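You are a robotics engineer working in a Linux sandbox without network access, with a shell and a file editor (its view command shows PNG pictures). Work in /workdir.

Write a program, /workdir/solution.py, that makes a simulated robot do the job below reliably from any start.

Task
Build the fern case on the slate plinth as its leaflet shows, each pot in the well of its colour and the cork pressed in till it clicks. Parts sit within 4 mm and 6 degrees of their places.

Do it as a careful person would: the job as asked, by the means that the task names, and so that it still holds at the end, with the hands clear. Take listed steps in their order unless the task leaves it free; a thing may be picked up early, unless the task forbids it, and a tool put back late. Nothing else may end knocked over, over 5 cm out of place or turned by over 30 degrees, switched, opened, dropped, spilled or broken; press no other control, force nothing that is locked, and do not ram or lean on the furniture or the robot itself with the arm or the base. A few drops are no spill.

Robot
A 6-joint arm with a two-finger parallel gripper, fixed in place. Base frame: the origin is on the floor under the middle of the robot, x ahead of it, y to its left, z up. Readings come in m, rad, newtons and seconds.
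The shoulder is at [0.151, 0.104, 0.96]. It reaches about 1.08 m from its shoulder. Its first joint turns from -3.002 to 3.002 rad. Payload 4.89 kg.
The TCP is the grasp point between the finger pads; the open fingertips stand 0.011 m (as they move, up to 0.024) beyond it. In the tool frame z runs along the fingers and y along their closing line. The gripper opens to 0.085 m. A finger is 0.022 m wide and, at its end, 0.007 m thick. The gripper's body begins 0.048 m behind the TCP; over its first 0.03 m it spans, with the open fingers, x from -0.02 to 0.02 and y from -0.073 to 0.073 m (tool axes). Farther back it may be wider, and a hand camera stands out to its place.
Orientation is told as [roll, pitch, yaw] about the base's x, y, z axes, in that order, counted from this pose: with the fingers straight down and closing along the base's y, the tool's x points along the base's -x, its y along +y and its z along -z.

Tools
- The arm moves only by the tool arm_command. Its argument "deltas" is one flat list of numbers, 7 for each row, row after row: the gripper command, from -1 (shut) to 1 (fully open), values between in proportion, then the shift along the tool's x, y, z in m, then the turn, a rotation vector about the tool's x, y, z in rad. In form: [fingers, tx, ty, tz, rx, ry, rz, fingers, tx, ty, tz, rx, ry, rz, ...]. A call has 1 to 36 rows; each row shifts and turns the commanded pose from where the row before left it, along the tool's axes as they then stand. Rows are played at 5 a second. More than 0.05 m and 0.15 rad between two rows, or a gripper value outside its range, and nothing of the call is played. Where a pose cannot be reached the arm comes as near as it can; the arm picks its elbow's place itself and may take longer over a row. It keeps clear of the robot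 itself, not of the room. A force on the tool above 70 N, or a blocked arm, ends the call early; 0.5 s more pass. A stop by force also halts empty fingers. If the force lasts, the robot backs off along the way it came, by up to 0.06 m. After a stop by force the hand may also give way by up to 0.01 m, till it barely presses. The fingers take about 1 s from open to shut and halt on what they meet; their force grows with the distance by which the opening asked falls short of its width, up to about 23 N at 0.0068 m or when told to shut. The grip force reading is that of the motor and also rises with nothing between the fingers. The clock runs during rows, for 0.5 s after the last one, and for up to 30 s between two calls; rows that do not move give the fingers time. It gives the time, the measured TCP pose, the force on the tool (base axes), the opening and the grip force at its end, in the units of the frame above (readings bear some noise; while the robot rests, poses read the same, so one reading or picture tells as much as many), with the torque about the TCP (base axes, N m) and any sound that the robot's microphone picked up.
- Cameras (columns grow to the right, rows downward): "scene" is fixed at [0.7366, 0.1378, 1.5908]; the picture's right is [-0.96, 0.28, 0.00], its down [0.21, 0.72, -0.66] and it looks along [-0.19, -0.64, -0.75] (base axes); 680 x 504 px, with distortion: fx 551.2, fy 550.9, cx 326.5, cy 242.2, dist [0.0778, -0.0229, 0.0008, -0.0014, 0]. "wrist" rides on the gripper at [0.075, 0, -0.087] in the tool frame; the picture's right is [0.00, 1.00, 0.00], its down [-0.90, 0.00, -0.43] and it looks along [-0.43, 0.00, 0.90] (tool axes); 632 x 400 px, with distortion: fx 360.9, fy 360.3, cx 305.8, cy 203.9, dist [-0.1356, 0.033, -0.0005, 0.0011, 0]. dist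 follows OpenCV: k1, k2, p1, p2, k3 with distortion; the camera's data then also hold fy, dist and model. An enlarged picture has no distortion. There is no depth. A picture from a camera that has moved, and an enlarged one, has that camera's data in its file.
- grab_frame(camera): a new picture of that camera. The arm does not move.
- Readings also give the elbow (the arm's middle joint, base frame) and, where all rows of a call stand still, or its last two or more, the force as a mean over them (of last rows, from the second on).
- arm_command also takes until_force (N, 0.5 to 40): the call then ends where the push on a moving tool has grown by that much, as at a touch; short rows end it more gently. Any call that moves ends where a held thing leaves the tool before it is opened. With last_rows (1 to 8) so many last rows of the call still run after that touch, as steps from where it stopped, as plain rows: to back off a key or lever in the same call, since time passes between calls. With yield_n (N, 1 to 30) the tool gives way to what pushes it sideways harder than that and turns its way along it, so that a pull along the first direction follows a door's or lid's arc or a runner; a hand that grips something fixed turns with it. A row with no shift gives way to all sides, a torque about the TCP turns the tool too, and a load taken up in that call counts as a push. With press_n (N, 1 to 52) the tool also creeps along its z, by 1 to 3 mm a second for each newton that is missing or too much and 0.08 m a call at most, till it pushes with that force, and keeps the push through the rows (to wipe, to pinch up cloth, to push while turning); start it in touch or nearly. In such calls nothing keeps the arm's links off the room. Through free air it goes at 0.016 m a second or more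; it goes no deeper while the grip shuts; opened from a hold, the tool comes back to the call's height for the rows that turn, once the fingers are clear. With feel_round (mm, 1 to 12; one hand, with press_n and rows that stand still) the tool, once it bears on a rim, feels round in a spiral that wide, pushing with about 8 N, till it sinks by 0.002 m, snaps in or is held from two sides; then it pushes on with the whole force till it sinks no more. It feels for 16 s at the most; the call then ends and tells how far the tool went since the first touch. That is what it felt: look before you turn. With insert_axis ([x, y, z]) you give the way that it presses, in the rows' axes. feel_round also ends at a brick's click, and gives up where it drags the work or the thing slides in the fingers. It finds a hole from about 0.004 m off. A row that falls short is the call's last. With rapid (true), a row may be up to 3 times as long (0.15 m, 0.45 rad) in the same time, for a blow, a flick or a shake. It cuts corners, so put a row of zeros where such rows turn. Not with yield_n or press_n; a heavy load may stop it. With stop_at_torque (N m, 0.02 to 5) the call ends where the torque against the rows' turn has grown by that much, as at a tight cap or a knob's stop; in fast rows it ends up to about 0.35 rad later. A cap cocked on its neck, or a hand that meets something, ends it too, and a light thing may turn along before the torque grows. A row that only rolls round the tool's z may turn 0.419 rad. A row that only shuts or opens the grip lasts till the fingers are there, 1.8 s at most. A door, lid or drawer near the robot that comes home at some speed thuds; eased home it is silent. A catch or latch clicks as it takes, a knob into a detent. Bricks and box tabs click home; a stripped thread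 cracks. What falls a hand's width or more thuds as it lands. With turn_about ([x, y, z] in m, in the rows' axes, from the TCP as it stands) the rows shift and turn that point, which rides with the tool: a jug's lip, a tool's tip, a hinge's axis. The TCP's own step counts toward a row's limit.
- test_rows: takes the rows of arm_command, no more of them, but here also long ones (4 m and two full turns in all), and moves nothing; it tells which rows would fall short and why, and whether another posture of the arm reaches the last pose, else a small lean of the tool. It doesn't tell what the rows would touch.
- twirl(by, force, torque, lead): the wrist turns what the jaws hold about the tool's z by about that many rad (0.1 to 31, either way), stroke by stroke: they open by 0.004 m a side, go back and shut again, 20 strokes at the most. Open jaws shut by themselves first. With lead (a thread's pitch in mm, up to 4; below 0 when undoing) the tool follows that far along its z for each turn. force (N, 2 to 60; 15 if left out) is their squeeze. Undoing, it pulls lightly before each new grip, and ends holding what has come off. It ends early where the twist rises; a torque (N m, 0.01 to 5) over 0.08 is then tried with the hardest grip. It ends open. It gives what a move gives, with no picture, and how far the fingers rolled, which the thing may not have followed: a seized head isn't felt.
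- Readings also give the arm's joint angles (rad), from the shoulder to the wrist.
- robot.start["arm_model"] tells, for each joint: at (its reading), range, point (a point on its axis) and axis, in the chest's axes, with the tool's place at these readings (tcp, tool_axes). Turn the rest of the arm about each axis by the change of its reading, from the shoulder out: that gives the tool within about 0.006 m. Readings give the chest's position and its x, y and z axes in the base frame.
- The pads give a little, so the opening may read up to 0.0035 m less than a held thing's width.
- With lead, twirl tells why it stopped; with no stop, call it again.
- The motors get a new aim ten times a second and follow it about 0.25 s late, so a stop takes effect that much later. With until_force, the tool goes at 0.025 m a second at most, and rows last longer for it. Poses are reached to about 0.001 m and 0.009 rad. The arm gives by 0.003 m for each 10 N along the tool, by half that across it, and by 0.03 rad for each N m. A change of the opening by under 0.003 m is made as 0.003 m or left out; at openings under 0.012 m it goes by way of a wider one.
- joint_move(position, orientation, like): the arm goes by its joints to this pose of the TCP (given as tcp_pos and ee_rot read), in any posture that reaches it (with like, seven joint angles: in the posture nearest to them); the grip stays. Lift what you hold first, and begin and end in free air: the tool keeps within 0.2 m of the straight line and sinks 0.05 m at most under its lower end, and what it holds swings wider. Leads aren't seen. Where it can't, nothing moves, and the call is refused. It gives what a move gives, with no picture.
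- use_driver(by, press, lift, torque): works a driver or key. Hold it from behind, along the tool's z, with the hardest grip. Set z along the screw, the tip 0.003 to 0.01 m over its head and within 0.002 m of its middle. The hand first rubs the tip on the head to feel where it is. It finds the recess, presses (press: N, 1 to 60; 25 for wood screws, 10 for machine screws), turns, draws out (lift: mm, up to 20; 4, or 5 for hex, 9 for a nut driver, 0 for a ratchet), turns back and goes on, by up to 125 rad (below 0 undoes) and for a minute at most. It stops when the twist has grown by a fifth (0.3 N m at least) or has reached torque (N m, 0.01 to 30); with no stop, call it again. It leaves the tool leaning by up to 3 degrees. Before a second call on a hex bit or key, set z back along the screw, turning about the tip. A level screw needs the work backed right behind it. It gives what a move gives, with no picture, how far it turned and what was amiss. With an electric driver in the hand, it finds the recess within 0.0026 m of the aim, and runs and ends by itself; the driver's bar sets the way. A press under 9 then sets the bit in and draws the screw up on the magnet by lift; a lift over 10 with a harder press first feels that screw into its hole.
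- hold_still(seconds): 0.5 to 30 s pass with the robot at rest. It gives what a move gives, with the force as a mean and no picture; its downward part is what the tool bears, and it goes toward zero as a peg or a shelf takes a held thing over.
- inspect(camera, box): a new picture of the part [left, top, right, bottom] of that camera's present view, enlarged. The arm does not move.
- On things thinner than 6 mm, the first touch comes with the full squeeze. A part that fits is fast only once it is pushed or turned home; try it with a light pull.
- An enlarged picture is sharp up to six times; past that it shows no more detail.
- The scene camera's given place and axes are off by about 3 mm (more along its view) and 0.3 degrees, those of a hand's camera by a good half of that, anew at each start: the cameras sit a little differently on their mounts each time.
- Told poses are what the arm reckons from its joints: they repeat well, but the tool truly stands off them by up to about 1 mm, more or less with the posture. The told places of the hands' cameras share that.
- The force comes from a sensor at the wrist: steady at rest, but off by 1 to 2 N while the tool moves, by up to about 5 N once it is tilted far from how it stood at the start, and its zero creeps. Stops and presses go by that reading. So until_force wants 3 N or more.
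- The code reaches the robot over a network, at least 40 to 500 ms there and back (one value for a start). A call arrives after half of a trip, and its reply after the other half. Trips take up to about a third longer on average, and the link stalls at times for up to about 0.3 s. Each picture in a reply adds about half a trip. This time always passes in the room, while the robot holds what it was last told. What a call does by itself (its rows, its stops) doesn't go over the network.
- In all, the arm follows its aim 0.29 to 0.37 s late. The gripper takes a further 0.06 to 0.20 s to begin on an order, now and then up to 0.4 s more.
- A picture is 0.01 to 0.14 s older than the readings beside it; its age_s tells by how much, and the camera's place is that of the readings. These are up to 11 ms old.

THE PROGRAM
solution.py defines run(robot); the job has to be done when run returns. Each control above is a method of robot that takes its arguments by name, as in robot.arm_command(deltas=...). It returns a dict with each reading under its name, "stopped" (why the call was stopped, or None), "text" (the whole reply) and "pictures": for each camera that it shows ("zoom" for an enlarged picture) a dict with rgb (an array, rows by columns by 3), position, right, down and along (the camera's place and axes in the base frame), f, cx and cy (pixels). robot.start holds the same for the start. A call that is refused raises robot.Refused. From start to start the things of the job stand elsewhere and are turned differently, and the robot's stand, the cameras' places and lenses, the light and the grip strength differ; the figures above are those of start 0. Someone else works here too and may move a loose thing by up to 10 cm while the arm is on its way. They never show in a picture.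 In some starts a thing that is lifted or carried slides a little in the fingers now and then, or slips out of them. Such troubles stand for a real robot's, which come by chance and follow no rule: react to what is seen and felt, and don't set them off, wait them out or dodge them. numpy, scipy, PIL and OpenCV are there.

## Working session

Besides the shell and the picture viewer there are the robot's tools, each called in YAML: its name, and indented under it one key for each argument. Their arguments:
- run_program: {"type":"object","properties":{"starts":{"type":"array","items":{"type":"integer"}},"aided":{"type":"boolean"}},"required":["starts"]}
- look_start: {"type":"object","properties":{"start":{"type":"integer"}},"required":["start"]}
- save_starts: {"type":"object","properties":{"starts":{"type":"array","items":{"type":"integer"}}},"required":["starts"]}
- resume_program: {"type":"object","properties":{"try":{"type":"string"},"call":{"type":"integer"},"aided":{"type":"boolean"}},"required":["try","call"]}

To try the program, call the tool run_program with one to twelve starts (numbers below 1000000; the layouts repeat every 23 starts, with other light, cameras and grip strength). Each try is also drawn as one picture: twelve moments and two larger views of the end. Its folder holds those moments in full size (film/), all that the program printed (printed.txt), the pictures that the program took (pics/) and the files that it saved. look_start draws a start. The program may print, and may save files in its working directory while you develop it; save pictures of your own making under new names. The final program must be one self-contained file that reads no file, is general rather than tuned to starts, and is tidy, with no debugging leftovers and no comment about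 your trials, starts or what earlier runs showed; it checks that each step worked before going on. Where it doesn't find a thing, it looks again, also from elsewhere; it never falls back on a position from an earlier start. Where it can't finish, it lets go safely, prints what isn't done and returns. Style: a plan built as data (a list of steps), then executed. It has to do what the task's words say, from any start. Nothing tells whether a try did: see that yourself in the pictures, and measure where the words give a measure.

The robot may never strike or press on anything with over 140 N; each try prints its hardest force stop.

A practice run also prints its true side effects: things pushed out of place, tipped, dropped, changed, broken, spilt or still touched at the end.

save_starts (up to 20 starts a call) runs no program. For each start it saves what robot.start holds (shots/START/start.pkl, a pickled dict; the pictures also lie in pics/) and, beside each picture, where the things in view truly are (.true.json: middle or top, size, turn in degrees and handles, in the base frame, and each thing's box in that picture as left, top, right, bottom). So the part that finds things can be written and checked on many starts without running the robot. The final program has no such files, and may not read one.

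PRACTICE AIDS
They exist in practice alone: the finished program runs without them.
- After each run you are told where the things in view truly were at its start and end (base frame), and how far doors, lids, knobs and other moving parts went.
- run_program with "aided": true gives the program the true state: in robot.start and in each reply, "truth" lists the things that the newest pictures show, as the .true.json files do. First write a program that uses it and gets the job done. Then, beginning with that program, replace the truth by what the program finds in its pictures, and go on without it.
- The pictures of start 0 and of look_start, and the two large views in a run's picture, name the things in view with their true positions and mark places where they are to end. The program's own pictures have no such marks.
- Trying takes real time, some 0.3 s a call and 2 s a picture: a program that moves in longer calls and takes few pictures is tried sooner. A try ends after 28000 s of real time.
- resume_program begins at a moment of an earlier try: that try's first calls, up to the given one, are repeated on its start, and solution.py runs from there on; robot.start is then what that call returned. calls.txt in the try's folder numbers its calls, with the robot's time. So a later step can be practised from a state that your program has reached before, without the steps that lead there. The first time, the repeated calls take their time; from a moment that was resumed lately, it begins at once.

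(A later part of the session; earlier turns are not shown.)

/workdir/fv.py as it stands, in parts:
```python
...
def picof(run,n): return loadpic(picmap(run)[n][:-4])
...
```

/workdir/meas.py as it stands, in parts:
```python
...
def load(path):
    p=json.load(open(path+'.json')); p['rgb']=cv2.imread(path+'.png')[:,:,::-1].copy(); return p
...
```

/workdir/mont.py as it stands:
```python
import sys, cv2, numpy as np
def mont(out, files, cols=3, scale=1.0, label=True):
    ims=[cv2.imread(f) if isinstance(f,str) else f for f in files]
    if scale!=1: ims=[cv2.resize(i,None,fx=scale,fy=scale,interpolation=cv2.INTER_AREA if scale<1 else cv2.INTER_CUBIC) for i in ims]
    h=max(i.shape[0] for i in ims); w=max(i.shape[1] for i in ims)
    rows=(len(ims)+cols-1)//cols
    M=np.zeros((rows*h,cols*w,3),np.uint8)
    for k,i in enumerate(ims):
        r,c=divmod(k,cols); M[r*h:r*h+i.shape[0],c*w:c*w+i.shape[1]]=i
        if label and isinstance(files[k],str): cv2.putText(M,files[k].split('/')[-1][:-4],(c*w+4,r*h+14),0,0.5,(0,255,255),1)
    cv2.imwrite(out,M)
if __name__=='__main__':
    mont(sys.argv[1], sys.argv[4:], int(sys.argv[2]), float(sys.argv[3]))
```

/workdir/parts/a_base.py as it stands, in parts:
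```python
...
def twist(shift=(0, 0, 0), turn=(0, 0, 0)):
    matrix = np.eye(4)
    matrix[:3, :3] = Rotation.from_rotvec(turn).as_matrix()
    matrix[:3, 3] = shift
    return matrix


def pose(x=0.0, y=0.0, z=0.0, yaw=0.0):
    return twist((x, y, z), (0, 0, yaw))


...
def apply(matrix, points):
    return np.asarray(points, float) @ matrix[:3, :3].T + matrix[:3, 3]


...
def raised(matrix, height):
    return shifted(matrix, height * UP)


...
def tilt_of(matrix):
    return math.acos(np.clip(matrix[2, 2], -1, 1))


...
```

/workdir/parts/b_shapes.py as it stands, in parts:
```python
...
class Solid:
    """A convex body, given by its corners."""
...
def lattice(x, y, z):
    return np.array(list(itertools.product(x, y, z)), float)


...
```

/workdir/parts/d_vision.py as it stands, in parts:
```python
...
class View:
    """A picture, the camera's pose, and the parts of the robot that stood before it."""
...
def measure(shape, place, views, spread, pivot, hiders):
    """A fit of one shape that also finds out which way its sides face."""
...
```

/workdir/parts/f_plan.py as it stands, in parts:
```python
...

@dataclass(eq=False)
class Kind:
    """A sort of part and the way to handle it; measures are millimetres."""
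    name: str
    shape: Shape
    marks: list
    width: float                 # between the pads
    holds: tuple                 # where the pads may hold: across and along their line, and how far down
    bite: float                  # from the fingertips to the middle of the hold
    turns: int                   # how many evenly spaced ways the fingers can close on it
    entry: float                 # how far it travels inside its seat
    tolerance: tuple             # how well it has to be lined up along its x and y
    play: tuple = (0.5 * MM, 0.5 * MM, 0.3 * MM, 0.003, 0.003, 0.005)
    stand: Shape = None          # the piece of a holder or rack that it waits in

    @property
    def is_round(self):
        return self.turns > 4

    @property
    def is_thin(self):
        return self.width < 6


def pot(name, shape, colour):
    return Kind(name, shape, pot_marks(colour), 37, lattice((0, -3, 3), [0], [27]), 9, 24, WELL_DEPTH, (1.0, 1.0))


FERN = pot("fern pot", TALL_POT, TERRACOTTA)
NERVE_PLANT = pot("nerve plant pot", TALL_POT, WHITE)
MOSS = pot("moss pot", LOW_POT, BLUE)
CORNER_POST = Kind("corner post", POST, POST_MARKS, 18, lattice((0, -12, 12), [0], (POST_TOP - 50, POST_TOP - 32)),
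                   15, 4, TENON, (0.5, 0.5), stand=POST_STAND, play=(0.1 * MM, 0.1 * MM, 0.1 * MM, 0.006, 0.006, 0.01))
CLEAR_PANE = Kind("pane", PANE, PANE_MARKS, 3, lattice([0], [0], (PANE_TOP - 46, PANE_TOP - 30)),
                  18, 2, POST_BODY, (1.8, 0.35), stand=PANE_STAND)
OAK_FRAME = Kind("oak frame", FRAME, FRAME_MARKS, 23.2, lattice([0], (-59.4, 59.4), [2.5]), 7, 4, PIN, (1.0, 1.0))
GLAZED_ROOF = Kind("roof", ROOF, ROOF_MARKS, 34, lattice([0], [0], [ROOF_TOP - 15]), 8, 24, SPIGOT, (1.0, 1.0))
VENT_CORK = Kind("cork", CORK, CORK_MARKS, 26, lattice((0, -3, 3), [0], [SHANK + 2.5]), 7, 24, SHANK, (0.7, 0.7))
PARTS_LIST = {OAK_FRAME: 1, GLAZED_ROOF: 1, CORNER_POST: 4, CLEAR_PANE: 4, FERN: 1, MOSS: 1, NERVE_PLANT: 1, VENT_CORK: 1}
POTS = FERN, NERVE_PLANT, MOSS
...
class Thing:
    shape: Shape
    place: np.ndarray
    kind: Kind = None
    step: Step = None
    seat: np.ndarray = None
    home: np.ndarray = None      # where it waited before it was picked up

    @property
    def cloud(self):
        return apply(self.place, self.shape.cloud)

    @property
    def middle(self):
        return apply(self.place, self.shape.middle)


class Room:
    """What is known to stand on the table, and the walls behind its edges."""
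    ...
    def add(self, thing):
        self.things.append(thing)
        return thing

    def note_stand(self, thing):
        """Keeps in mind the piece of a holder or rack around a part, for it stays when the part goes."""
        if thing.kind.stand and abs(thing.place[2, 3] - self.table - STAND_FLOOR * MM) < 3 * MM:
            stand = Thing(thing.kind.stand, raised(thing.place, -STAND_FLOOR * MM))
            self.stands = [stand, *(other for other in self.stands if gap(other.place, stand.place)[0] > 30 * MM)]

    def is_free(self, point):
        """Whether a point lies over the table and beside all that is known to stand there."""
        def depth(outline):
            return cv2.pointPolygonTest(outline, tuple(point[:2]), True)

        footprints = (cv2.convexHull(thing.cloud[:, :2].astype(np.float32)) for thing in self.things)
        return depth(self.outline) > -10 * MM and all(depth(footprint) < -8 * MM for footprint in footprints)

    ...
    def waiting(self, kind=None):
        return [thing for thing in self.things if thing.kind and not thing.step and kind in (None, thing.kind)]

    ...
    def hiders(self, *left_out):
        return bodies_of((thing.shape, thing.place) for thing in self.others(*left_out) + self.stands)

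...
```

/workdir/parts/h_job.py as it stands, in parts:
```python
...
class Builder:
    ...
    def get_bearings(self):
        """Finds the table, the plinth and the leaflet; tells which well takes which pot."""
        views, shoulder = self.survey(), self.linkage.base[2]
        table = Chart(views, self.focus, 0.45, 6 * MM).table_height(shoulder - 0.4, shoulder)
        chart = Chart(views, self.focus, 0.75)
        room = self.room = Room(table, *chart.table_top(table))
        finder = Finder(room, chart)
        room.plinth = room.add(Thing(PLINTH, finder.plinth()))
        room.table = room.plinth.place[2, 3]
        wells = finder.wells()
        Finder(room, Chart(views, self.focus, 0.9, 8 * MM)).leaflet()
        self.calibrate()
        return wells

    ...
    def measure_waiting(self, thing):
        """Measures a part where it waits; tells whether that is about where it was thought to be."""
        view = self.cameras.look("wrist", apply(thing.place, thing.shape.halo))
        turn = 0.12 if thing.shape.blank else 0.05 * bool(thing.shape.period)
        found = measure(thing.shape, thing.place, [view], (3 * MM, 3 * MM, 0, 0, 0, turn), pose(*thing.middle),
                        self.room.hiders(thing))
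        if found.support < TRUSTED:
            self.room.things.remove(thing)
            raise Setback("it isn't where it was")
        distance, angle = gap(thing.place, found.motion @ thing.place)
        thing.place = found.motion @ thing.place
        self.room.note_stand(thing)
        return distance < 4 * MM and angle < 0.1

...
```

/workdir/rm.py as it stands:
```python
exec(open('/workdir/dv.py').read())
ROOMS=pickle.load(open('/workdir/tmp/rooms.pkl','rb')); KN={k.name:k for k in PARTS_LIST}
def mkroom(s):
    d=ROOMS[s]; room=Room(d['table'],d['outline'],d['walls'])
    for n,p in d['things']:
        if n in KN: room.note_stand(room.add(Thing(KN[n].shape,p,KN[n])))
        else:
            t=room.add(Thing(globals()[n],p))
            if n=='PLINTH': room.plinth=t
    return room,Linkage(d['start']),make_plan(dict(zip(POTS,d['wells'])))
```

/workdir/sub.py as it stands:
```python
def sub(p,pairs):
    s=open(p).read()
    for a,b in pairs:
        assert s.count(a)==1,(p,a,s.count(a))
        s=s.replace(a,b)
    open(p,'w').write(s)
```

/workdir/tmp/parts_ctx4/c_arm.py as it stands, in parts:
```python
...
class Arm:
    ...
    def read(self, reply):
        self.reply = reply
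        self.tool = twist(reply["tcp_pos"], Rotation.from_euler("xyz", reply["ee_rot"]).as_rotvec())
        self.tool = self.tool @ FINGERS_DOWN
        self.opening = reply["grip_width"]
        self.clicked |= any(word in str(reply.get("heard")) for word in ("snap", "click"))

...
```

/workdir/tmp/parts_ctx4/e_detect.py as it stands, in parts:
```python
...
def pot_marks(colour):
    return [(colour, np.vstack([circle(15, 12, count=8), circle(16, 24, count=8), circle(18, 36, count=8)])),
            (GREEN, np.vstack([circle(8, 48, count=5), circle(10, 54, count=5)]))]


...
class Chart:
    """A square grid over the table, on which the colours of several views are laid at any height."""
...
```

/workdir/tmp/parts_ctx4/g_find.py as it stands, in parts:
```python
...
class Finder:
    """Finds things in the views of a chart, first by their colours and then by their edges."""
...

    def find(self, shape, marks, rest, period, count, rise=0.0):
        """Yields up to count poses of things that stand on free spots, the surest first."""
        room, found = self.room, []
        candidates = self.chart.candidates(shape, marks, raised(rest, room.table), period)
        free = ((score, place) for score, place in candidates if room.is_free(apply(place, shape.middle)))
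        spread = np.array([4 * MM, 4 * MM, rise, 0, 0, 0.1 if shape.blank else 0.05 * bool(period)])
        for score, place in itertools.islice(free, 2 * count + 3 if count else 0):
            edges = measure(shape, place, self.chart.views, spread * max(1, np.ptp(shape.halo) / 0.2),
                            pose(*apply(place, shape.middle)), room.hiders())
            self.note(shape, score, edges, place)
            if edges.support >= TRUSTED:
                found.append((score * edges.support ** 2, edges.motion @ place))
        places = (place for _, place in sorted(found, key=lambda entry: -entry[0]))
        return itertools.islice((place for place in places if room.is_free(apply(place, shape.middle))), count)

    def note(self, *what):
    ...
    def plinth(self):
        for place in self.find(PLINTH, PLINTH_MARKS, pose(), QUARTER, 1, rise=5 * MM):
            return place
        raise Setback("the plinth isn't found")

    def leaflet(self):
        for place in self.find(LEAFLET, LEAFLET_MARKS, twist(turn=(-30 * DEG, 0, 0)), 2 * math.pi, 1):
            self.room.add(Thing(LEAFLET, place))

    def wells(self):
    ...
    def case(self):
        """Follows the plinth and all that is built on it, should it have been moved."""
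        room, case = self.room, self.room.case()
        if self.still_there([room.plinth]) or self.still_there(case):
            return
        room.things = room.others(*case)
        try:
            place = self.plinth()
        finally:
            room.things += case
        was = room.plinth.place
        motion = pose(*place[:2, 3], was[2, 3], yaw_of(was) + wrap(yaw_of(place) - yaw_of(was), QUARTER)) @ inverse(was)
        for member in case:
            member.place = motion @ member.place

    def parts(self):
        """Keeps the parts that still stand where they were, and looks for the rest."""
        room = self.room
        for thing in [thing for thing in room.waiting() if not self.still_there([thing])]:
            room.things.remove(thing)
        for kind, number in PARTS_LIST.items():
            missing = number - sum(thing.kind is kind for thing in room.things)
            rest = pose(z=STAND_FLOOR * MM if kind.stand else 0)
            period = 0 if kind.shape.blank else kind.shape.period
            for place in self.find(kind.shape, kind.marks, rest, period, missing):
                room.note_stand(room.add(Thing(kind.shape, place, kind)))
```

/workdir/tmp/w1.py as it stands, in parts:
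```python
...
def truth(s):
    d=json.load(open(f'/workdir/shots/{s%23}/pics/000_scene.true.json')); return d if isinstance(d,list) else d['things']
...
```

```bash
cd /workdir && rm exp.py && cp -r parts tmp/parts_ctx5 && cat dv.py && cat tmp/p1.py && python3 - <<'E'
import pickle,glob
for f in sorted(glob.glob('runs/017*/drop.pkl')):
    d=pickle.load(open(f,'rb')); seen={}
    for t in d['truth']: seen[t['name']]=t
    print(f,[(n,t['centre'],t['tilt'],t.get('turn')) for n,t in seen.items() if ('pot' in n or 'cork' in n)], len(d['things']))
print(d['truth'][0])
E
```

```text
# dev helpers on top of the parts
import glob, json, pickle, time, sys
for _f in sorted(glob.glob('/workdir/parts/[a-z]_*.py')): exec(compile(open(_f).read(),_f,'exec'))
from mont import mont
def loadpic(path):
    p=json.load(open(path+'.json')); p['rgb']=cv2.imread(path+'.png')[:,:,::-1].copy(); return p
def told(p): return frame_of(p['position'],[p['right'],p['down'],p['along']])
NOM=frame_of([0.075,0,-0.087],[[0,1,0],[-0.9028,0,-0.43],[-0.43,0,0.9028]])
def overlay(view,items,scale=2,crop=False,hiders=()):
    im=cv2.resize(view.image[:,:,::-1].astype(np.uint8),None,fx=scale,fy=scale,interpolation=cv2.INTER_CUBIC); allp=[]
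    for k,(shape,place) in enumerate(items):
        t=Trace(view,shape,place,hiders)
        if not len(t.points): continue
        px=(t.pixels(inverse(view.place)@place)+.5)*scale-.5; allp.append(px)
        for u in px: cv2.circle(im,(int(round(u[0]*8)),int(round(u[1]*8))),8,[(0,255,0),(255,0,255),(255,255,0)][k%3],-1,cv2.LINE_AA,3)
    if crop and allp:
        px=np.vstack(allp); lo=np.maximum(px.min(0)-25,0).astype(int); hi=(px.max(0)+25).astype(int); im=im[lo[1]:hi[1],lo[0]:hi[0]]
    return im
def show(T): return '(%.1f %.1f %.1f | yaw %.2f tilt %.2f)'%(*(T[:3,3]*1000),math.degrees(yaw_of(T)),math.degrees(tilt_of(T)))
exec(open('/workdir/rm.py').read())
for s in ROOMS:
    room,L,plan=mkroom(s); o=[]; t0=time.time()
    for st in plan:
        P=Planner(room,L); goal=room.plinth.place@st.seat
        ms=[m for m in (P.move(t,goal) for t in room.waiting(st.kind)) if m]
        if not ms: o.append('NONE'); break
        m=min(ms,key=lambda m:m.cost); g=m.grip
        o.append('%s%s%s:%.1f'%(st.kind.name.split()[-1][:2],'/%d'%round(g.lean/DEG) if g.lean else '','^' if g.floor>st.kind.holds[:,2].min() else '',m.cost)+('x' if g.across else ''))
        m.thing.place=m.goal; m.thing.step=st; m.thing.seat=st.seat
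    print(s%23,*o,'%.0fs'%(time.time()-t0))
runs/017_start92/drop.pkl [('fern pot', [0.375, -0.655, 0.759], 90, None), ('nerve plant pot', [-2.513, 7.463, -60.038], 174, None), ('moss pot', [0.343, -0.8, 0.758], 81, None), ('vent cork', [0.353, -0.872, 0.753], 0, None)] 8
runs/017_start95/drop.pkl [('fern pot', [0.32, -0.716, 0.759], 90, None), ('nerve plant pot', [0.306, -0.52, 0.778], 0, None), ('moss pot', [0.187, -0.555, 0.769], 0, None), ('vent cork', [0.58, -0.702, 0.753], 0, None)] 8
runs/017_start96/drop.pkl [('fern pot', [1.103, -0.331, 0.759], 90, None), ('nerve plant pot', [0.147, -0.637, 0.778], 0, None), ('moss pot', [0.598, -0.541, 0.769], 0, None), ('vent cork', [0.537, -0.673, 0.753], 88, None)] 14
runs/017_start97/drop.pkl [('fern pot', [0.188, -0.672, 0.759], 90, None), ('nerve plant pot', [0.495, -0.91, 0.778], 0, None), ('moss pot', [0.294, -0.862, 0.758], 81, None), ('vent cork', [0.658, -0.616, 0.753], 0, None)] 8
runs/017_start98/drop.pkl [('fern pot', [0.479, -0.332, 0.759], 90, None), ('nerve plant pot', [0.181, -0.703, 0.759], 90, None), ('moss pot', [0.551, -0.763, 0.769], 0, None), ('vent cork', [0.394, -0.722, 0.753], 0, None)] 8
runs/017_start99/drop.pkl [('fern pot', [0.473, -0.67, 0.778], 0, None), ('nerve plant pot', [0.442, -0.745, 0.778], 0, None), ('moss pot', [0.654, -0.771, 0.758], 81, None), ('vent cork', [0.243, -0.628, 0.753], 0, None)] 8
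{'name': 'slate plinth', 'centre': [0.592, -0.381, 0.755], 'size': [0.16, 0.16, 0.031], 'yaw': 32.0, 'tilt': 0, 'foot_top_z': [0.74, 0.771]}
```

```bash
cd /workdir && python3 - <<'E'
from sub import sub
sub('parts/f_plan.py',[
('''@dataclass(eq=False)
class Kind:
    """A sort of part and the way to handle it; measures are millimetres."""
    name: str
    shape: Shape
    marks: list
''','''@dataclass(eq=False)
class Rest:
    """A way to stand on the table, at any spot and yaw."""
    place: np.ndarray
    period: float                # the turn about the vertical that its colours can't tell from none
    spread: tuple                # how far off a pose may be that is found by colour


def upright(period=0.0, turn=0.0, height=0.0):
    return Rest(pose(z=height * MM), period, (3.5 * MM, 3.5 * MM, 0, 0, 0, turn))


def lying(tilt, radius, height):
    """The rest of a part that has fallen over and lies on its rim of some radius, at some height from its foot."""
    place = pose(z=radius * MM * math.sin(tilt)) @ twist(turn=(0, tilt, 0)) @ pose(z=-height * MM)
    return Rest(place, 2 * math.pi, (3.5 * MM, 3.5 * MM, 0.5 * MM, 0.04, 0.04, 0.12))


@dataclass(eq=False)
class Kind:
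    """A sort of part and the way to handle it; measures are millimetres."""
    name: str
    shape: Shape
    marks: list
    rests: tuple                 # how it waits, and then how it may lie after a fall
'''),
('''def pot(name, shape, colour):
    return Kind(name, shape, pot_marks(colour), 37, lattice((0, -3, 3), [0], [27]), 9, 24, WELL_DEPTH, (1.0, 1.0))


FERN = pot("fern pot", TALL_POT, TERRACOTTA)
NERVE_PLANT = pot("nerve plant pot", TALL_POT, WHITE)
MOSS = pot("moss pot", LOW_POT, BLUE)
CORNER_POST = Kind("corner post", POST, POST_MARKS, 18, lattice((0, -12, 12), [0], (POST_TOP - 50, POST_TOP - 32)),
                   15, 4, TENON, (0.5, 0.5), stand=POST_STAND, play=(0.1 * MM, 0.1 * MM, 0.1 * MM, 0.006, 0.006, 0.01))
CLEAR_PANE = Kind("pane", PANE, PANE_MARKS, 3, lattice([0], [0], (PANE_TOP - 46, PANE_TOP - 30)),
                  18, 2, POST_BODY, (1.8, 0.35), stand=PANE_STAND)
OAK_FRAME = Kind("oak frame", FRAME, FRAME_MARKS, 23.2, lattice([0], (-59.4, 59.4), [2.5]), 7, 4, PIN, (1.0, 1.0))
GLAZED_ROOF = Kind("roof", ROOF, ROOF_MARKS, 34, lattice([0], [0], [ROOF_TOP - 15]), 8, 24, SPIGOT, (1.0, 1.0))
VENT_CORK = Kind("cork", CORK, CORK_MARKS, 26, lattice((0, -3, 3), [0], [SHANK + 2.5]), 7, 24, SHANK, (0.7, 0.7))
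''','''def pot(name, shape, colour, tilt):
    return Kind(name, shape, pot_marks(colour), (upright(), lying(tilt, 18.5, POT_TOP - 11)),
                width=37, holds=lattice((0, -3, 3), [0], (15, 27)), bite=12, turns=24,
                entry=WELL_DEPTH, tolerance=(1.0, 1.0))


FERN = pot("fern pot", TALL_POT, TERRACOTTA, 88 * DEG)
NERVE_PLANT = pot("nerve plant pot", TALL_POT, WHITE, 88 * DEG)
MOSS = pot("moss pot", LOW_POT, BLUE, 82 * DEG)
CORNER_POST = Kind(
    "corner post", POST, POST_MARKS, (upright(0, 0.12, STAND_FLOOR), lying(QUARTER, 9, 70)),
    width=18, holds=lattice((0, -12, 12), [0], (POST_TOP - 50, POST_TOP - 32)), bite=15, turns=4,
    entry=TENON, tolerance=(0.5, 0.5), stand=POST_STAND, play=(0.1 * MM, 0.1 * MM, 0.1 * MM, 0.006, 0.006, 0.01))
CLEAR_PANE = Kind(
    "pane", PANE, PANE_MARKS, (upright(math.pi, 0.05, STAND_FLOOR),),
    width=3, holds=lattice([0], [0], (PANE_TOP - 46, PANE_TOP - 30)), bite=18, turns=2,
    entry=POST_BODY, tolerance=(1.8, 0.35), stand=PANE_STAND)
OAK_FRAME = Kind(
    "oak frame", FRAME, FRAME_MARKS, (upright(QUARTER, 0.05),),
    width=23.2, holds=lattice([0], (-59.4, 59.4), [2.5]), bite=7, turns=4, entry=PIN, tolerance=(1.0, 1.0))
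GLAZED_ROOF = Kind(
    "roof", ROOF, ROOF_MARKS, (upright(QUARTER, 0.05),),
    width=34, holds=lattice([0], [0], [ROOF_TOP - 15]), bite=8, turns=24, entry=SPIGOT, tolerance=(1.0, 1.0))
VENT_CORK = Kind(
    "cork", CORK, CORK_MARKS, (upright(), lying(88 * DEG, 13, SHANK + 7)),
    width=26, holds=lattice((0, -3, 3), [0], [SHANK + 2.5]), bite=7, turns=24, entry=SHANK, tolerance=(0.7, 0.7))
'''),
('''    kind: Kind = None
    step: Step = None
    seat: np.ndarray = None
    home: np.ndarray = None      # where it waited before it was picked up
''','''    kind: Kind = None
    rest: Rest = None
    home: np.ndarray = None      # where it is put if it can't go to its seat
    step: Step = None            # the step that has built it in
    seat: np.ndarray = None
'''),
])
sub('parts/g_find.py',[
('''    def find(self, shape, marks, rest, period, count, rise=0.0):
        """Yields up to count poses of things that stand on free spots, the surest first."""
        room, found = self.room, []
        candidates = self.chart.candidates(shape, marks, raised(rest, room.table), period)
        free = ((score, place) for score, place in candidates if room.is_free(apply(place, shape.middle)))
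        spread = np.array([4 * MM, 4 * MM, rise, 0, 0, 0.1 if shape.blank else 0.05 * bool(period)])
        for score, place in itertools.islice(free, 2 * count + 3 if count else 0):
            edges = measure(shape, place, self.chart.views, spread * max(1, np.ptp(shape.halo) / 0.2),
                            pose(*apply(place, shape.middle)), room.hiders())
            self.note(shape, score, edges, place)
            if edges.support >= TRUSTED:
                found.append((score * edges.support ** 2, edges.motion @ place))
        places = (place for _, place in sorted(found, key=lambda entry: -entry[0]))
        return itertools.islice((place for place in places if room.is_free(apply(place, shape.middle))), count)
''','''    def find(self, shape, marks, rests, count=1):
        """Yields up to count things of a shape that stand on free spots, the surest first."""
        room, found = self.room, []
        for rest in rests:
            candidates = self.chart.candidates(shape, marks, raised(rest.place, room.table), rest.period)
            free = ((score, place) for score, place in candidates if room.is_free(apply(place, shape.middle)))
            spread = np.array(rest.spread) * max(1, np.ptp(shape.halo) / 0.2)
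            for score, place in itertools.islice(free, 2 * count + 3 if count else 0):
                edges = measure(shape, place, self.chart.views, spread, pose(*apply(place, shape.middle)), room.hiders())
                self.note(shape, score, edges, place)
                if edges.support >= TRUSTED:
                    found.append((score * edges.support ** 2, Thing(shape, edges.motion @ place, rest=rest)))
        things = (thing for _, thing in sorted(found, key=lambda entry: -entry[0]))
        return itertools.islice((thing for thing in things if room.is_free(thing.middle)), count)
'''),
('''        for place in self.find(PLINTH, PLINTH_MARKS, pose(), QUARTER, 1, rise=5 * MM):
            return place
''','''        rest = Rest(pose(), QUARTER, (4 * MM, 4 * MM, 5 * MM, 0, 0, 0.05))
        for thing in self.find(PLINTH, PLINTH_MARKS, [rest]):
            return thing
'''),
('''        for place in self.find(LEAFLET, LEAFLET_MARKS, twist(turn=(-30 * DEG, 0, 0)), 2 * math.pi, 1):
            self.room.add(Thing(LEAFLET, place))
''','''        rest = Rest(twist(turn=(-30 * DEG, 0, 0)), 2 * math.pi, (4 * MM, 4 * MM, 0, 0, 0, 0.05))
        self.room.things += self.find(LEAFLET, LEAFLET_MARKS, [rest])
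'''),
('''            place = self.plinth()
''','''            place = self.plinth().place
'''),
('''        """Keeps the parts that still stand where they were, and looks for the rest."""
        room = self.room
''','''        """Keeps the parts that still stand where they were, and looks for the rest, which may have fallen since."""
        room = self.room
        first_look = not any(thing.kind for thing in room.things)
'''),
('''            rest = pose(z=STAND_FLOOR * MM if kind.stand else 0)
            period = 0 if kind.shape.blank else kind.shape.period
            for place in self.find(kind.shape, kind.marks, rest, period, missing):
                room.note_stand(room.add(Thing(kind.shape, place, kind)))
''','''            for thing in self.find(kind.shape, kind.marks, kind.rests[:1] if first_look else kind.rests, missing):
                room.note_stand(room.add(replace(thing, kind=kind)))
'''),
])
sub('parts/h_job.py',[
('room.add(Thing(PLINTH, finder.plinth()))','room.add(finder.plinth())'),
('''        turn = 0.12 if thing.shape.blank else 0.05 * bool(thing.shape.period)
        found = measure(thing.shape, thing.place, [view], (3 * MM, 3 * MM, 0, 0, 0, turn), pose(*thing.middle),
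                        self.room.hiders(thing))
''','''        found = measure(thing.shape, thing.place, [view], thing.rest.spread, pose(*thing.middle), self.room.hiders(thing))
'''),
])
sub('rm.py',[("Thing(KN[n].shape,p,KN[n])","Thing(KN[n].shape,p,KN[n],KN[n].rests[0])")])
E
cat > tmp/ly.py <<'E'
# offline: find parts again after the drop experiment
exec(open('/workdir/fv.py').read().split("if __name__")[0])
KN={k.name:k for k in PARTS_LIST}; SN={id(v):k for k,v in list(globals().items()) if isinstance(v,Shape)}
def load(run,k):
    d=pickle.load(open(glob.glob(f'/workdir/runs/{run}*/drop.pkl')[0],'rb'))
    room=Room(d['table'],d['outline'],d['walls'])
    for n,p in d['things']:
        if n in KN:
            if KN[n] not in (*POTS,VENT_CORK): room.add(Thing(KN[n].shape,p,KN[n],KN[n].rests[0]))
        else:
            t=room.add(Thing(globals()[n],p))
            if n=='PLINTH': room.plinth=t
    room.stands=[Thing(globals()[n],p) for n,p in d['stands']]
    vs=[View(picof(run,n),place,[(Solid(c/MM),p) for c,p in hid]) for n,cam,place,hid in d['views'][k]]
    return room,Chart(vs,d['focus'],0.75),d
if __name__=='__main__':
  for run in sys.argv[1:]:
    for k in (0,1):
        room,chart,d=load(run,k); truth={t['name']:t for t in d['truth']}; cands=[]
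        def note(self,*w):
            if len(w)==4: P=w[2].motion@w[3]; cands.append((w[0],w[1],w[2].support,w[2].count,apply(P,w[0].middle),tilt_of(P)/DEG))
        Finder.note=note; t0=time.time(); Finder(room,chart).parts()
        print(run,k,'%.0fs'%(time.time()-t0),'found',len(room.waiting()))
        for t in room.waiting():
            tr=[x for n,x in truth.items() if t.kind.name.split()[-1] in n and (t.kind not in POTS or n==t.kind.name)]
            x=min(tr,key=lambda x:np.linalg.norm(t.middle-x['centre'])); e=np.linalg.norm(t.middle-x['centre'])*1e3
            if t.kind in (*POTS,VENT_CORK) or e>4 or tilt_of(t.place)>0.1:
                if x['tilt']<10 and tilt_of(t.place)<0.1 and e<4 and k: continue
                cs=sorted((c for c in cands if c[0] is t.shape and np.linalg.norm(c[4]-t.middle)<0.04),key=lambda c:-c[1]*c[2]**2)
                print('   %-15s err %.0f tilt %.0f/%d'%(t.kind.name,e,tilt_of(t.place)/DEG,x['tilt']),*['[c%.2f s%.2f n%d t%.0f]'%(c[1],c[2],c[3],c[5]) for c in cs[:3]])
E
(python3 tmp/ly.py 017_start92 017_start95 017_start96 > tmp/o1.txt 2>&1 &  python3 tmp/ly.py 017_start97 017_start98 017_start99 > tmp/o2.txt 2>&1; wait); cat tmp/o1.txt tmp/o2.txt
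```

```text
017_start92 0 26s found 13
   corner post     err 99 tilt 0/0
   corner post     err 49 tilt 0/0
   pane            err 82 tilt 0/0
   pane            err 54 tilt 0/0 [c0.37 s0.44 n849 t0]
   corner post     err 70 tilt 0/0 [c0.52 s0.66 n611 t0]
   corner post     err 150 tilt 88/0 [c0.35 s0.79 n63 t88]
   pane            err 44 tilt 0/0 [c0.51 s0.77 n1056 t0] [c0.37 s0.44 n849 t0] [c0.31 s0.45 n1060 t0]
   pane            err 50 tilt 0/0 [c0.51 s0.77 n1056 t0] [c0.37 s0.44 n849 t0]
   fern pot        err 1 tilt 89/90 [c0.44 s0.58 n709 t89] [c0.05 s0.35 n624 t0]
   moss pot        err 3 tilt 79/81 [c0.49 s0.55 n486 t79] [c0.25 s0.27 n466 t0]
   cork            err 2 tilt 0/0 [c0.81 s0.47 n379 t0] [c0.67 s0.39 n380 t88]
017_start92 1 24s found 13
   corner post     err 99 tilt 0/0
   corner post     err 49 tilt 0/0
   pane            err 82 tilt 0/0
   pane            err 54 tilt 0/0 [c0.34 s0.45 n704 t0]
   corner post     err 70 tilt 0/0 [c0.48 s0.63 n518 t0]
   pane            err 44 tilt 0/0 [c0.53 s0.76 n875 t0] [c0.34 s0.45 n704 t0]
   fern pot        err 2 tilt 90/90 [c0.47 s0.57 n746 t90] [c0.05 s0.37 n634 t0]
   moss pot        err 2 tilt 80/81 [c0.51 s0.56 n662 t80] [c0.24 s0.30 n644 t0]
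017_start95 0 26s found 14
   corner post     err 51 tilt 0/0
   pane            err 55 tilt 0/0 [c0.31 s0.42 n428 t0]
   pane            err 84 tilt 0/0 [c0.31 s0.42 n428 t0]
   corner post     err 151 tilt 0/0 [c0.55 s0.70 n555 t0]
   corner post     err 101 tilt 0/0 [c0.47 s0.67 n554 t0]
   pane            err 45 tilt 0/0 [c0.50 s0.77 n966 t0]
   fern pot        err 2 tilt 88/90 [c0.53 s0.51 n393 t88] [c0.15 s0.21 n342 t0]
   moss pot        err 2 tilt 0/0 [c0.18 s0.73 n479 t0] [c0.18 s0.42 n467 t83]
   nerve plant pot err 1 tilt 0/0 [c0.19 s0.74 n444 t0]
   cork            err 3 tilt 0/0 [c0.79 s0.56 n600 t0] [c0.72 s0.36 n613 t88]
017_start95 1 24s found 14
   corner post     err 51 tilt 0/0
   pane            err 55 tilt 0/0
   pane            err 84 tilt 0/0
   corner post     err 152 tilt 0/0 [c0.54 s0.72 n445 t0]
   corner post     err 101 tilt 0/0 [c0.55 s0.66 n368 t0]
   pane            err 45 tilt 0/0 [c0.48 s0.76 n897 t0]
   fern pot        err 2 tilt 87/90 [c0.57 s0.53 n539 t87] [c0.15 s0.31 n524 t0]
017_start96 0 33s found 14
   roof            err 6 tilt 0/0
   pane            err 130 tilt 0/0
   pane            err 85 tilt 0/0 [c0.30 s0.42 n507 t0]
   pane            err 41 tilt 0/0 [c0.30 s0.42 n507 t0]
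   corner post     err 98 tilt 0/0 [c0.63 s0.65 n653 t0]
   corner post     err 69 tilt 0/0 [c0.59 s0.65 n630 t0]
   corner post     err 46 tilt 0/0 [c0.59 s0.62 n716 t0]
   fern pot        err 5 tilt 88/90 [c0.22 s0.46 n404 t88] [c0.05 s0.29 n400 t0]
   moss pot        err 4 tilt 0/0 [c0.23 s0.73 n853 t0] [c0.21 s0.30 n861 t84]
   nerve plant pot err 4 tilt 0/0 [c0.21 s0.74 n440 t0]
   cork            err 5 tilt 88/88 [c0.55 s0.51 n661 t88] [c0.39 s0.45 n596 t0] [c0.54 s0.25 n648 t92]
017_start96 1 26s found 14
   roof            err 6 tilt 0/0
   corner post     err 67 tilt 0/0 [c0.60 s0.59 n497 t0] [c0.26 s0.45 n433 t0]
   pane            err 130 tilt 0/0
   pane            err 85 tilt 0/0
   pane            err 41 tilt 0/0
   corner post     err 98 tilt 0/0 [c0.63 s0.66 n536 t0] [c0.26 s0.45 n433 t0]
   corner post     err 47 tilt 0/0 [c0.60 s0.59 n497 t0]
   fern pot        err 5 tilt 89/90 [c0.24 s0.48 n433 t89] [c0.06 s0.27 n392 t0]
   moss pot        err 4 tilt 0/0 [c0.22 s0.73 n835 t0] [c0.18 s0.29 n860 t82]
   nerve plant pot err 4 tilt 0/0 [c0.19 s0.72 n443 t0]
   cork            err 5 tilt 85/88 [c0.56 s0.51 n799 t85] [c0.40 s0.45 n722 t0]
017_start97 0 29s found 13
   corner post     err 71 tilt 0/0
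   pane            err 55 tilt 0/0 [c0.30 s0.50 n797 t0]
   pane            err 83 tilt 0/0 [c0.29 s0.27 n864 t0]
   corner post     err 100 tilt 0/0 [c0.64 s0.70 n504 t0]
   corner post     err 50 tilt 0/0 [c0.60 s0.67 n604 t0]
   pane            err 41 tilt 0/4 [c0.41 s0.77 n1016 t0] [c0.37 s0.67 n992 t0] [c0.30 s0.50 n797 t0]
   moss pot        err 2 tilt 79/81 [c0.50 s0.49 n443 t79] [c0.20 s0.33 n440 t0]
   nerve plant pot err 3 tilt 0/0 [c0.37 s0.69 n567 t0] [c0.30 s0.37 n540 t92]
   cork            err 2 tilt 0/0 [c0.81 s0.54 n702 t0] [c0.71 s0.36 n707 t85]
017_start97 1 30s found 14
   corner post     err 71 tilt 0/0
   pane            err 55 tilt 0/0
   pane            err 83 tilt 0/0 [c0.29 s0.27 n758 t0]
   corner post     err 100 tilt 0/0 [c0.64 s0.71 n502 t0]
   corner post     err 50 tilt 0/0 [c0.58 s0.66 n465 t0]
   pane            err 42 tilt 0/4 [c0.41 s0.76 n848 t0] [c0.37 s0.68 n1037 t0]
   fern pot        err 2 tilt 91/90 [c0.47 s0.43 n640 t91] [c0.08 s0.18 n538 t0]
   moss pot        err 2 tilt 81/81 [c0.52 s0.50 n649 t81] [c0.18 s0.28 n654 t0]
017_start98 0 27s found 14
   corner post     err 70 tilt 0/0
   corner post     err 50 tilt 0/0
   pane            err 89 tilt 0/0
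   pane            err 134 tilt 0/0
   corner post     err 99 tilt 0/0 [c0.65 s0.66 n731 t0]
   pane            err 40 tilt 0/0 [c0.58 s0.75 n853 t0] [c0.54 s0.73 n874 t0]
   fern pot        err 2 tilt 90/90 [c0.51 s0.62 n728 t90] [c0.07 s0.32 n611 t0]
   moss pot        err 2 tilt 0/0 [c0.26 s0.74 n485 t0] [c0.29 s0.43 n478 t82]
   nerve plant pot err 1 tilt 86/90 [c0.46 s0.54 n404 t86]
   cork            err 2 tilt 0/0 [c0.80 s0.50 n392 t0] [c0.72 s0.36 n400 t89]
017_start98 1 23s found 14
   corner post     err 70 tilt 0/0
   corner post     err 50 tilt 0/0
   pane            err 89 tilt 0/0
   pane            err 134 tilt 0/0
   corner post     err 100 tilt 0/0 [c0.63 s0.68 n577 t0]
   pane            err 41 tilt 0/0 [c0.59 s0.75 n982 t0] [c0.55 s0.72 n1082 t0]
   fern pot        err 2 tilt 89/90 [c0.50 s0.60 n589 t89] [c0.07 s0.36 n489 t0]
   nerve plant pot err 1 tilt 87/90 [c0.49 s0.57 n331 t87]
017_start99 0 24s found 14
   roof            err 4 tilt 0/0
   corner post     err 100 tilt 0/0
   corner post     err 50 tilt 0/0
   pane            err 55 tilt 0/0
   pane            err 83 tilt 0/0
   corner post     err 70 tilt 0/0 [c0.61 s0.63 n605 t0]
   pane            err 43 tilt 0/4 [c0.53 s0.68 n927 t0] [c0.36 s0.49 n943 t0]
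   fern pot        err 2 tilt 0/0 [c0.37 s0.79 n640 t0] [c0.32 s0.36 n642 t86]
   moss pot        err 2 tilt 80/81 [c0.49 s0.58 n597 t80] [c0.14 s0.37 n544 t0]
   nerve plant pot err 2 tilt 0/0 [c0.29 s0.69 n458 t0]
   cork            err 1 tilt 0/0 [c0.81 s0.53 n436 t0] [c0.80 s0.31 n464 t87]
017_start99 1 25s found 14
   roof            err 4 tilt 0/0
   corner post     err 100 tilt 0/0
   corner post     err 50 tilt 0/0
   pane            err 55 tilt 0/0 [c0.30 s0.43 n733 t0]
   pane            err 83 tilt 0/0
   corner post     err 162 tilt 90/0 [c0.43 s0.72 n114 t90]
   pane            err 44 tilt 0/4 [c0.54 s0.70 n953 t0] [c0.35 s0.47 n992 t0] [c0.30 s0.43 n733 t0]
   moss pot        err 2 tilt 82/81 [c0.51 s0.57 n643 t82] [c0.15 s0.37 n597 t0]
```

```bash
cd /workdir && python3 - <<'E'
from sub import sub
sub('tmp/ly.py',[("truth={t['name']:t for t in d['truth']}","truth=[(t['name'],t) for t in d['truth']]"),("truth.items()","truth"),
("if t.kind in (*POTS,VENT_CORK) or e>4 or tilt_of(t.place)>0.1:","if e>7 or (tilt_of(t.place)>0.1)!=(x['tilt']>10):"),
("        for t in room.waiting():\n","        if len(sys.argv)==2: [print('     ',SN[id(c[0])],'c%.2f s%.2f n%d'%c[1:4],c[4].round(3),'t%.0f'%c[5]) for c in cands if c[0] in (POST,PANE) and c[2]>0.35]\n        for t in room.waiting():\n"),
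])
E
python3 tmp/ly.py 017_start92; python3 - <<'E'
import pickle,glob
d=pickle.load(open(glob.glob('/workdir/runs/017_start92*/drop.pkl')[0],'rb'))
print(sorted({(t['name'],tuple(t['centre']),t['tilt']) for t in d['truth'] if 'post' in t['name'] or 'pane' in t['name']}))
print([(n,p[:3,3].round(3)) for n,p in d['things']])
E
```

```text
017_start92 0 14s found 13
      POST c0.53 s0.63 n713 [ 0.575 -0.273  0.818] t0
      POST c0.52 s0.66 n611 [ 0.661 -0.22   0.818] t0
      POST c0.37 s0.36 n505 [ 0.717 -0.265  0.749] t88
      POST c0.35 s0.79 n63 [ 0.73  -0.354  0.749] t88
      POST c0.32 s0.56 n13 [ 0.604 -0.264  0.749] t90
      PANE c0.51 s0.77 n1056 [ 0.767 -0.309  0.803] t0
      PANE c0.37 s0.44 n849 [ 0.79  -0.298  0.803] t0
      PANE c0.35 s0.38 n818 [ 0.658 -0.27   0.803] t0
      PANE c0.31 s0.45 n1060 [ 0.757 -0.327  0.803] t0
   corner post     err 150 tilt 88/0 [c0.35 s0.79 n63 t88]
   pane            err 21 tilt 0/0 [c0.51 s0.77 n1056 t0] [c0.37 s0.44 n849 t0]
017_start92 1 13s found 13
      POST c0.60 s0.63 n462 [ 0.576 -0.273  0.818] t0
      POST c0.48 s0.63 n518 [ 0.661 -0.22   0.818] t0
      POST c0.23 s0.39 n74 [1.064 0.072 0.818] t0
      POST c0.22 s0.38 n116 [1.036 0.03  0.818] t0
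      PANE c0.55 s0.78 n953 [ 0.734 -0.338  0.803] t0
      PANE c0.53 s0.76 n875 [ 0.767 -0.309  0.803] t0
      PANE c0.34 s0.45 n704 [ 0.786 -0.299  0.803] t0
      PANE c0.33 s0.38 n716 [ 0.657 -0.271  0.803] t0
      PANE c0.30 s0.39 n742 [ 0.806 -0.347  0.803] t0
[('clear pane', (0.735, -0.339, 0.803), 0), ('clear pane', (0.768, -0.31, 0.803), 0), ('clear pane', (0.802, -0.281, 0.803), 0), ('clear pane', (0.835, -0.252, 0.803), 0), ('corner post', (0.577, -0.273, 0.819), 0), ('corner post', (0.619, -0.247, 0.819), 0), ('corner post', (0.662, -0.221, 0.819), 0), ('corner post', (0.704, -0.194, 0.819), 0), ('pane holder', (0.786, -0.296, 0.753), 0), ('post holder', (0.641, -0.233, 0.753), 0)]
[('PLINTH', array([ 0.64 , -0.497,  0.74 ])), ('LEAFLET', array([ 0.769, -0.629,  0.736])), ('oak frame', array([ 0.384, -0.538,  0.74 ])), ('roof', array([ 0.515, -0.715,  0.74 ])), ('corner post', array([ 0.703, -0.193,  0.748])), ('corner post', array([ 0.618, -0.246,  0.748])), ('pane', array([ 0.834, -0.252,  0.748])), ('pane', array([ 0.801, -0.281,  0.748]))]
```

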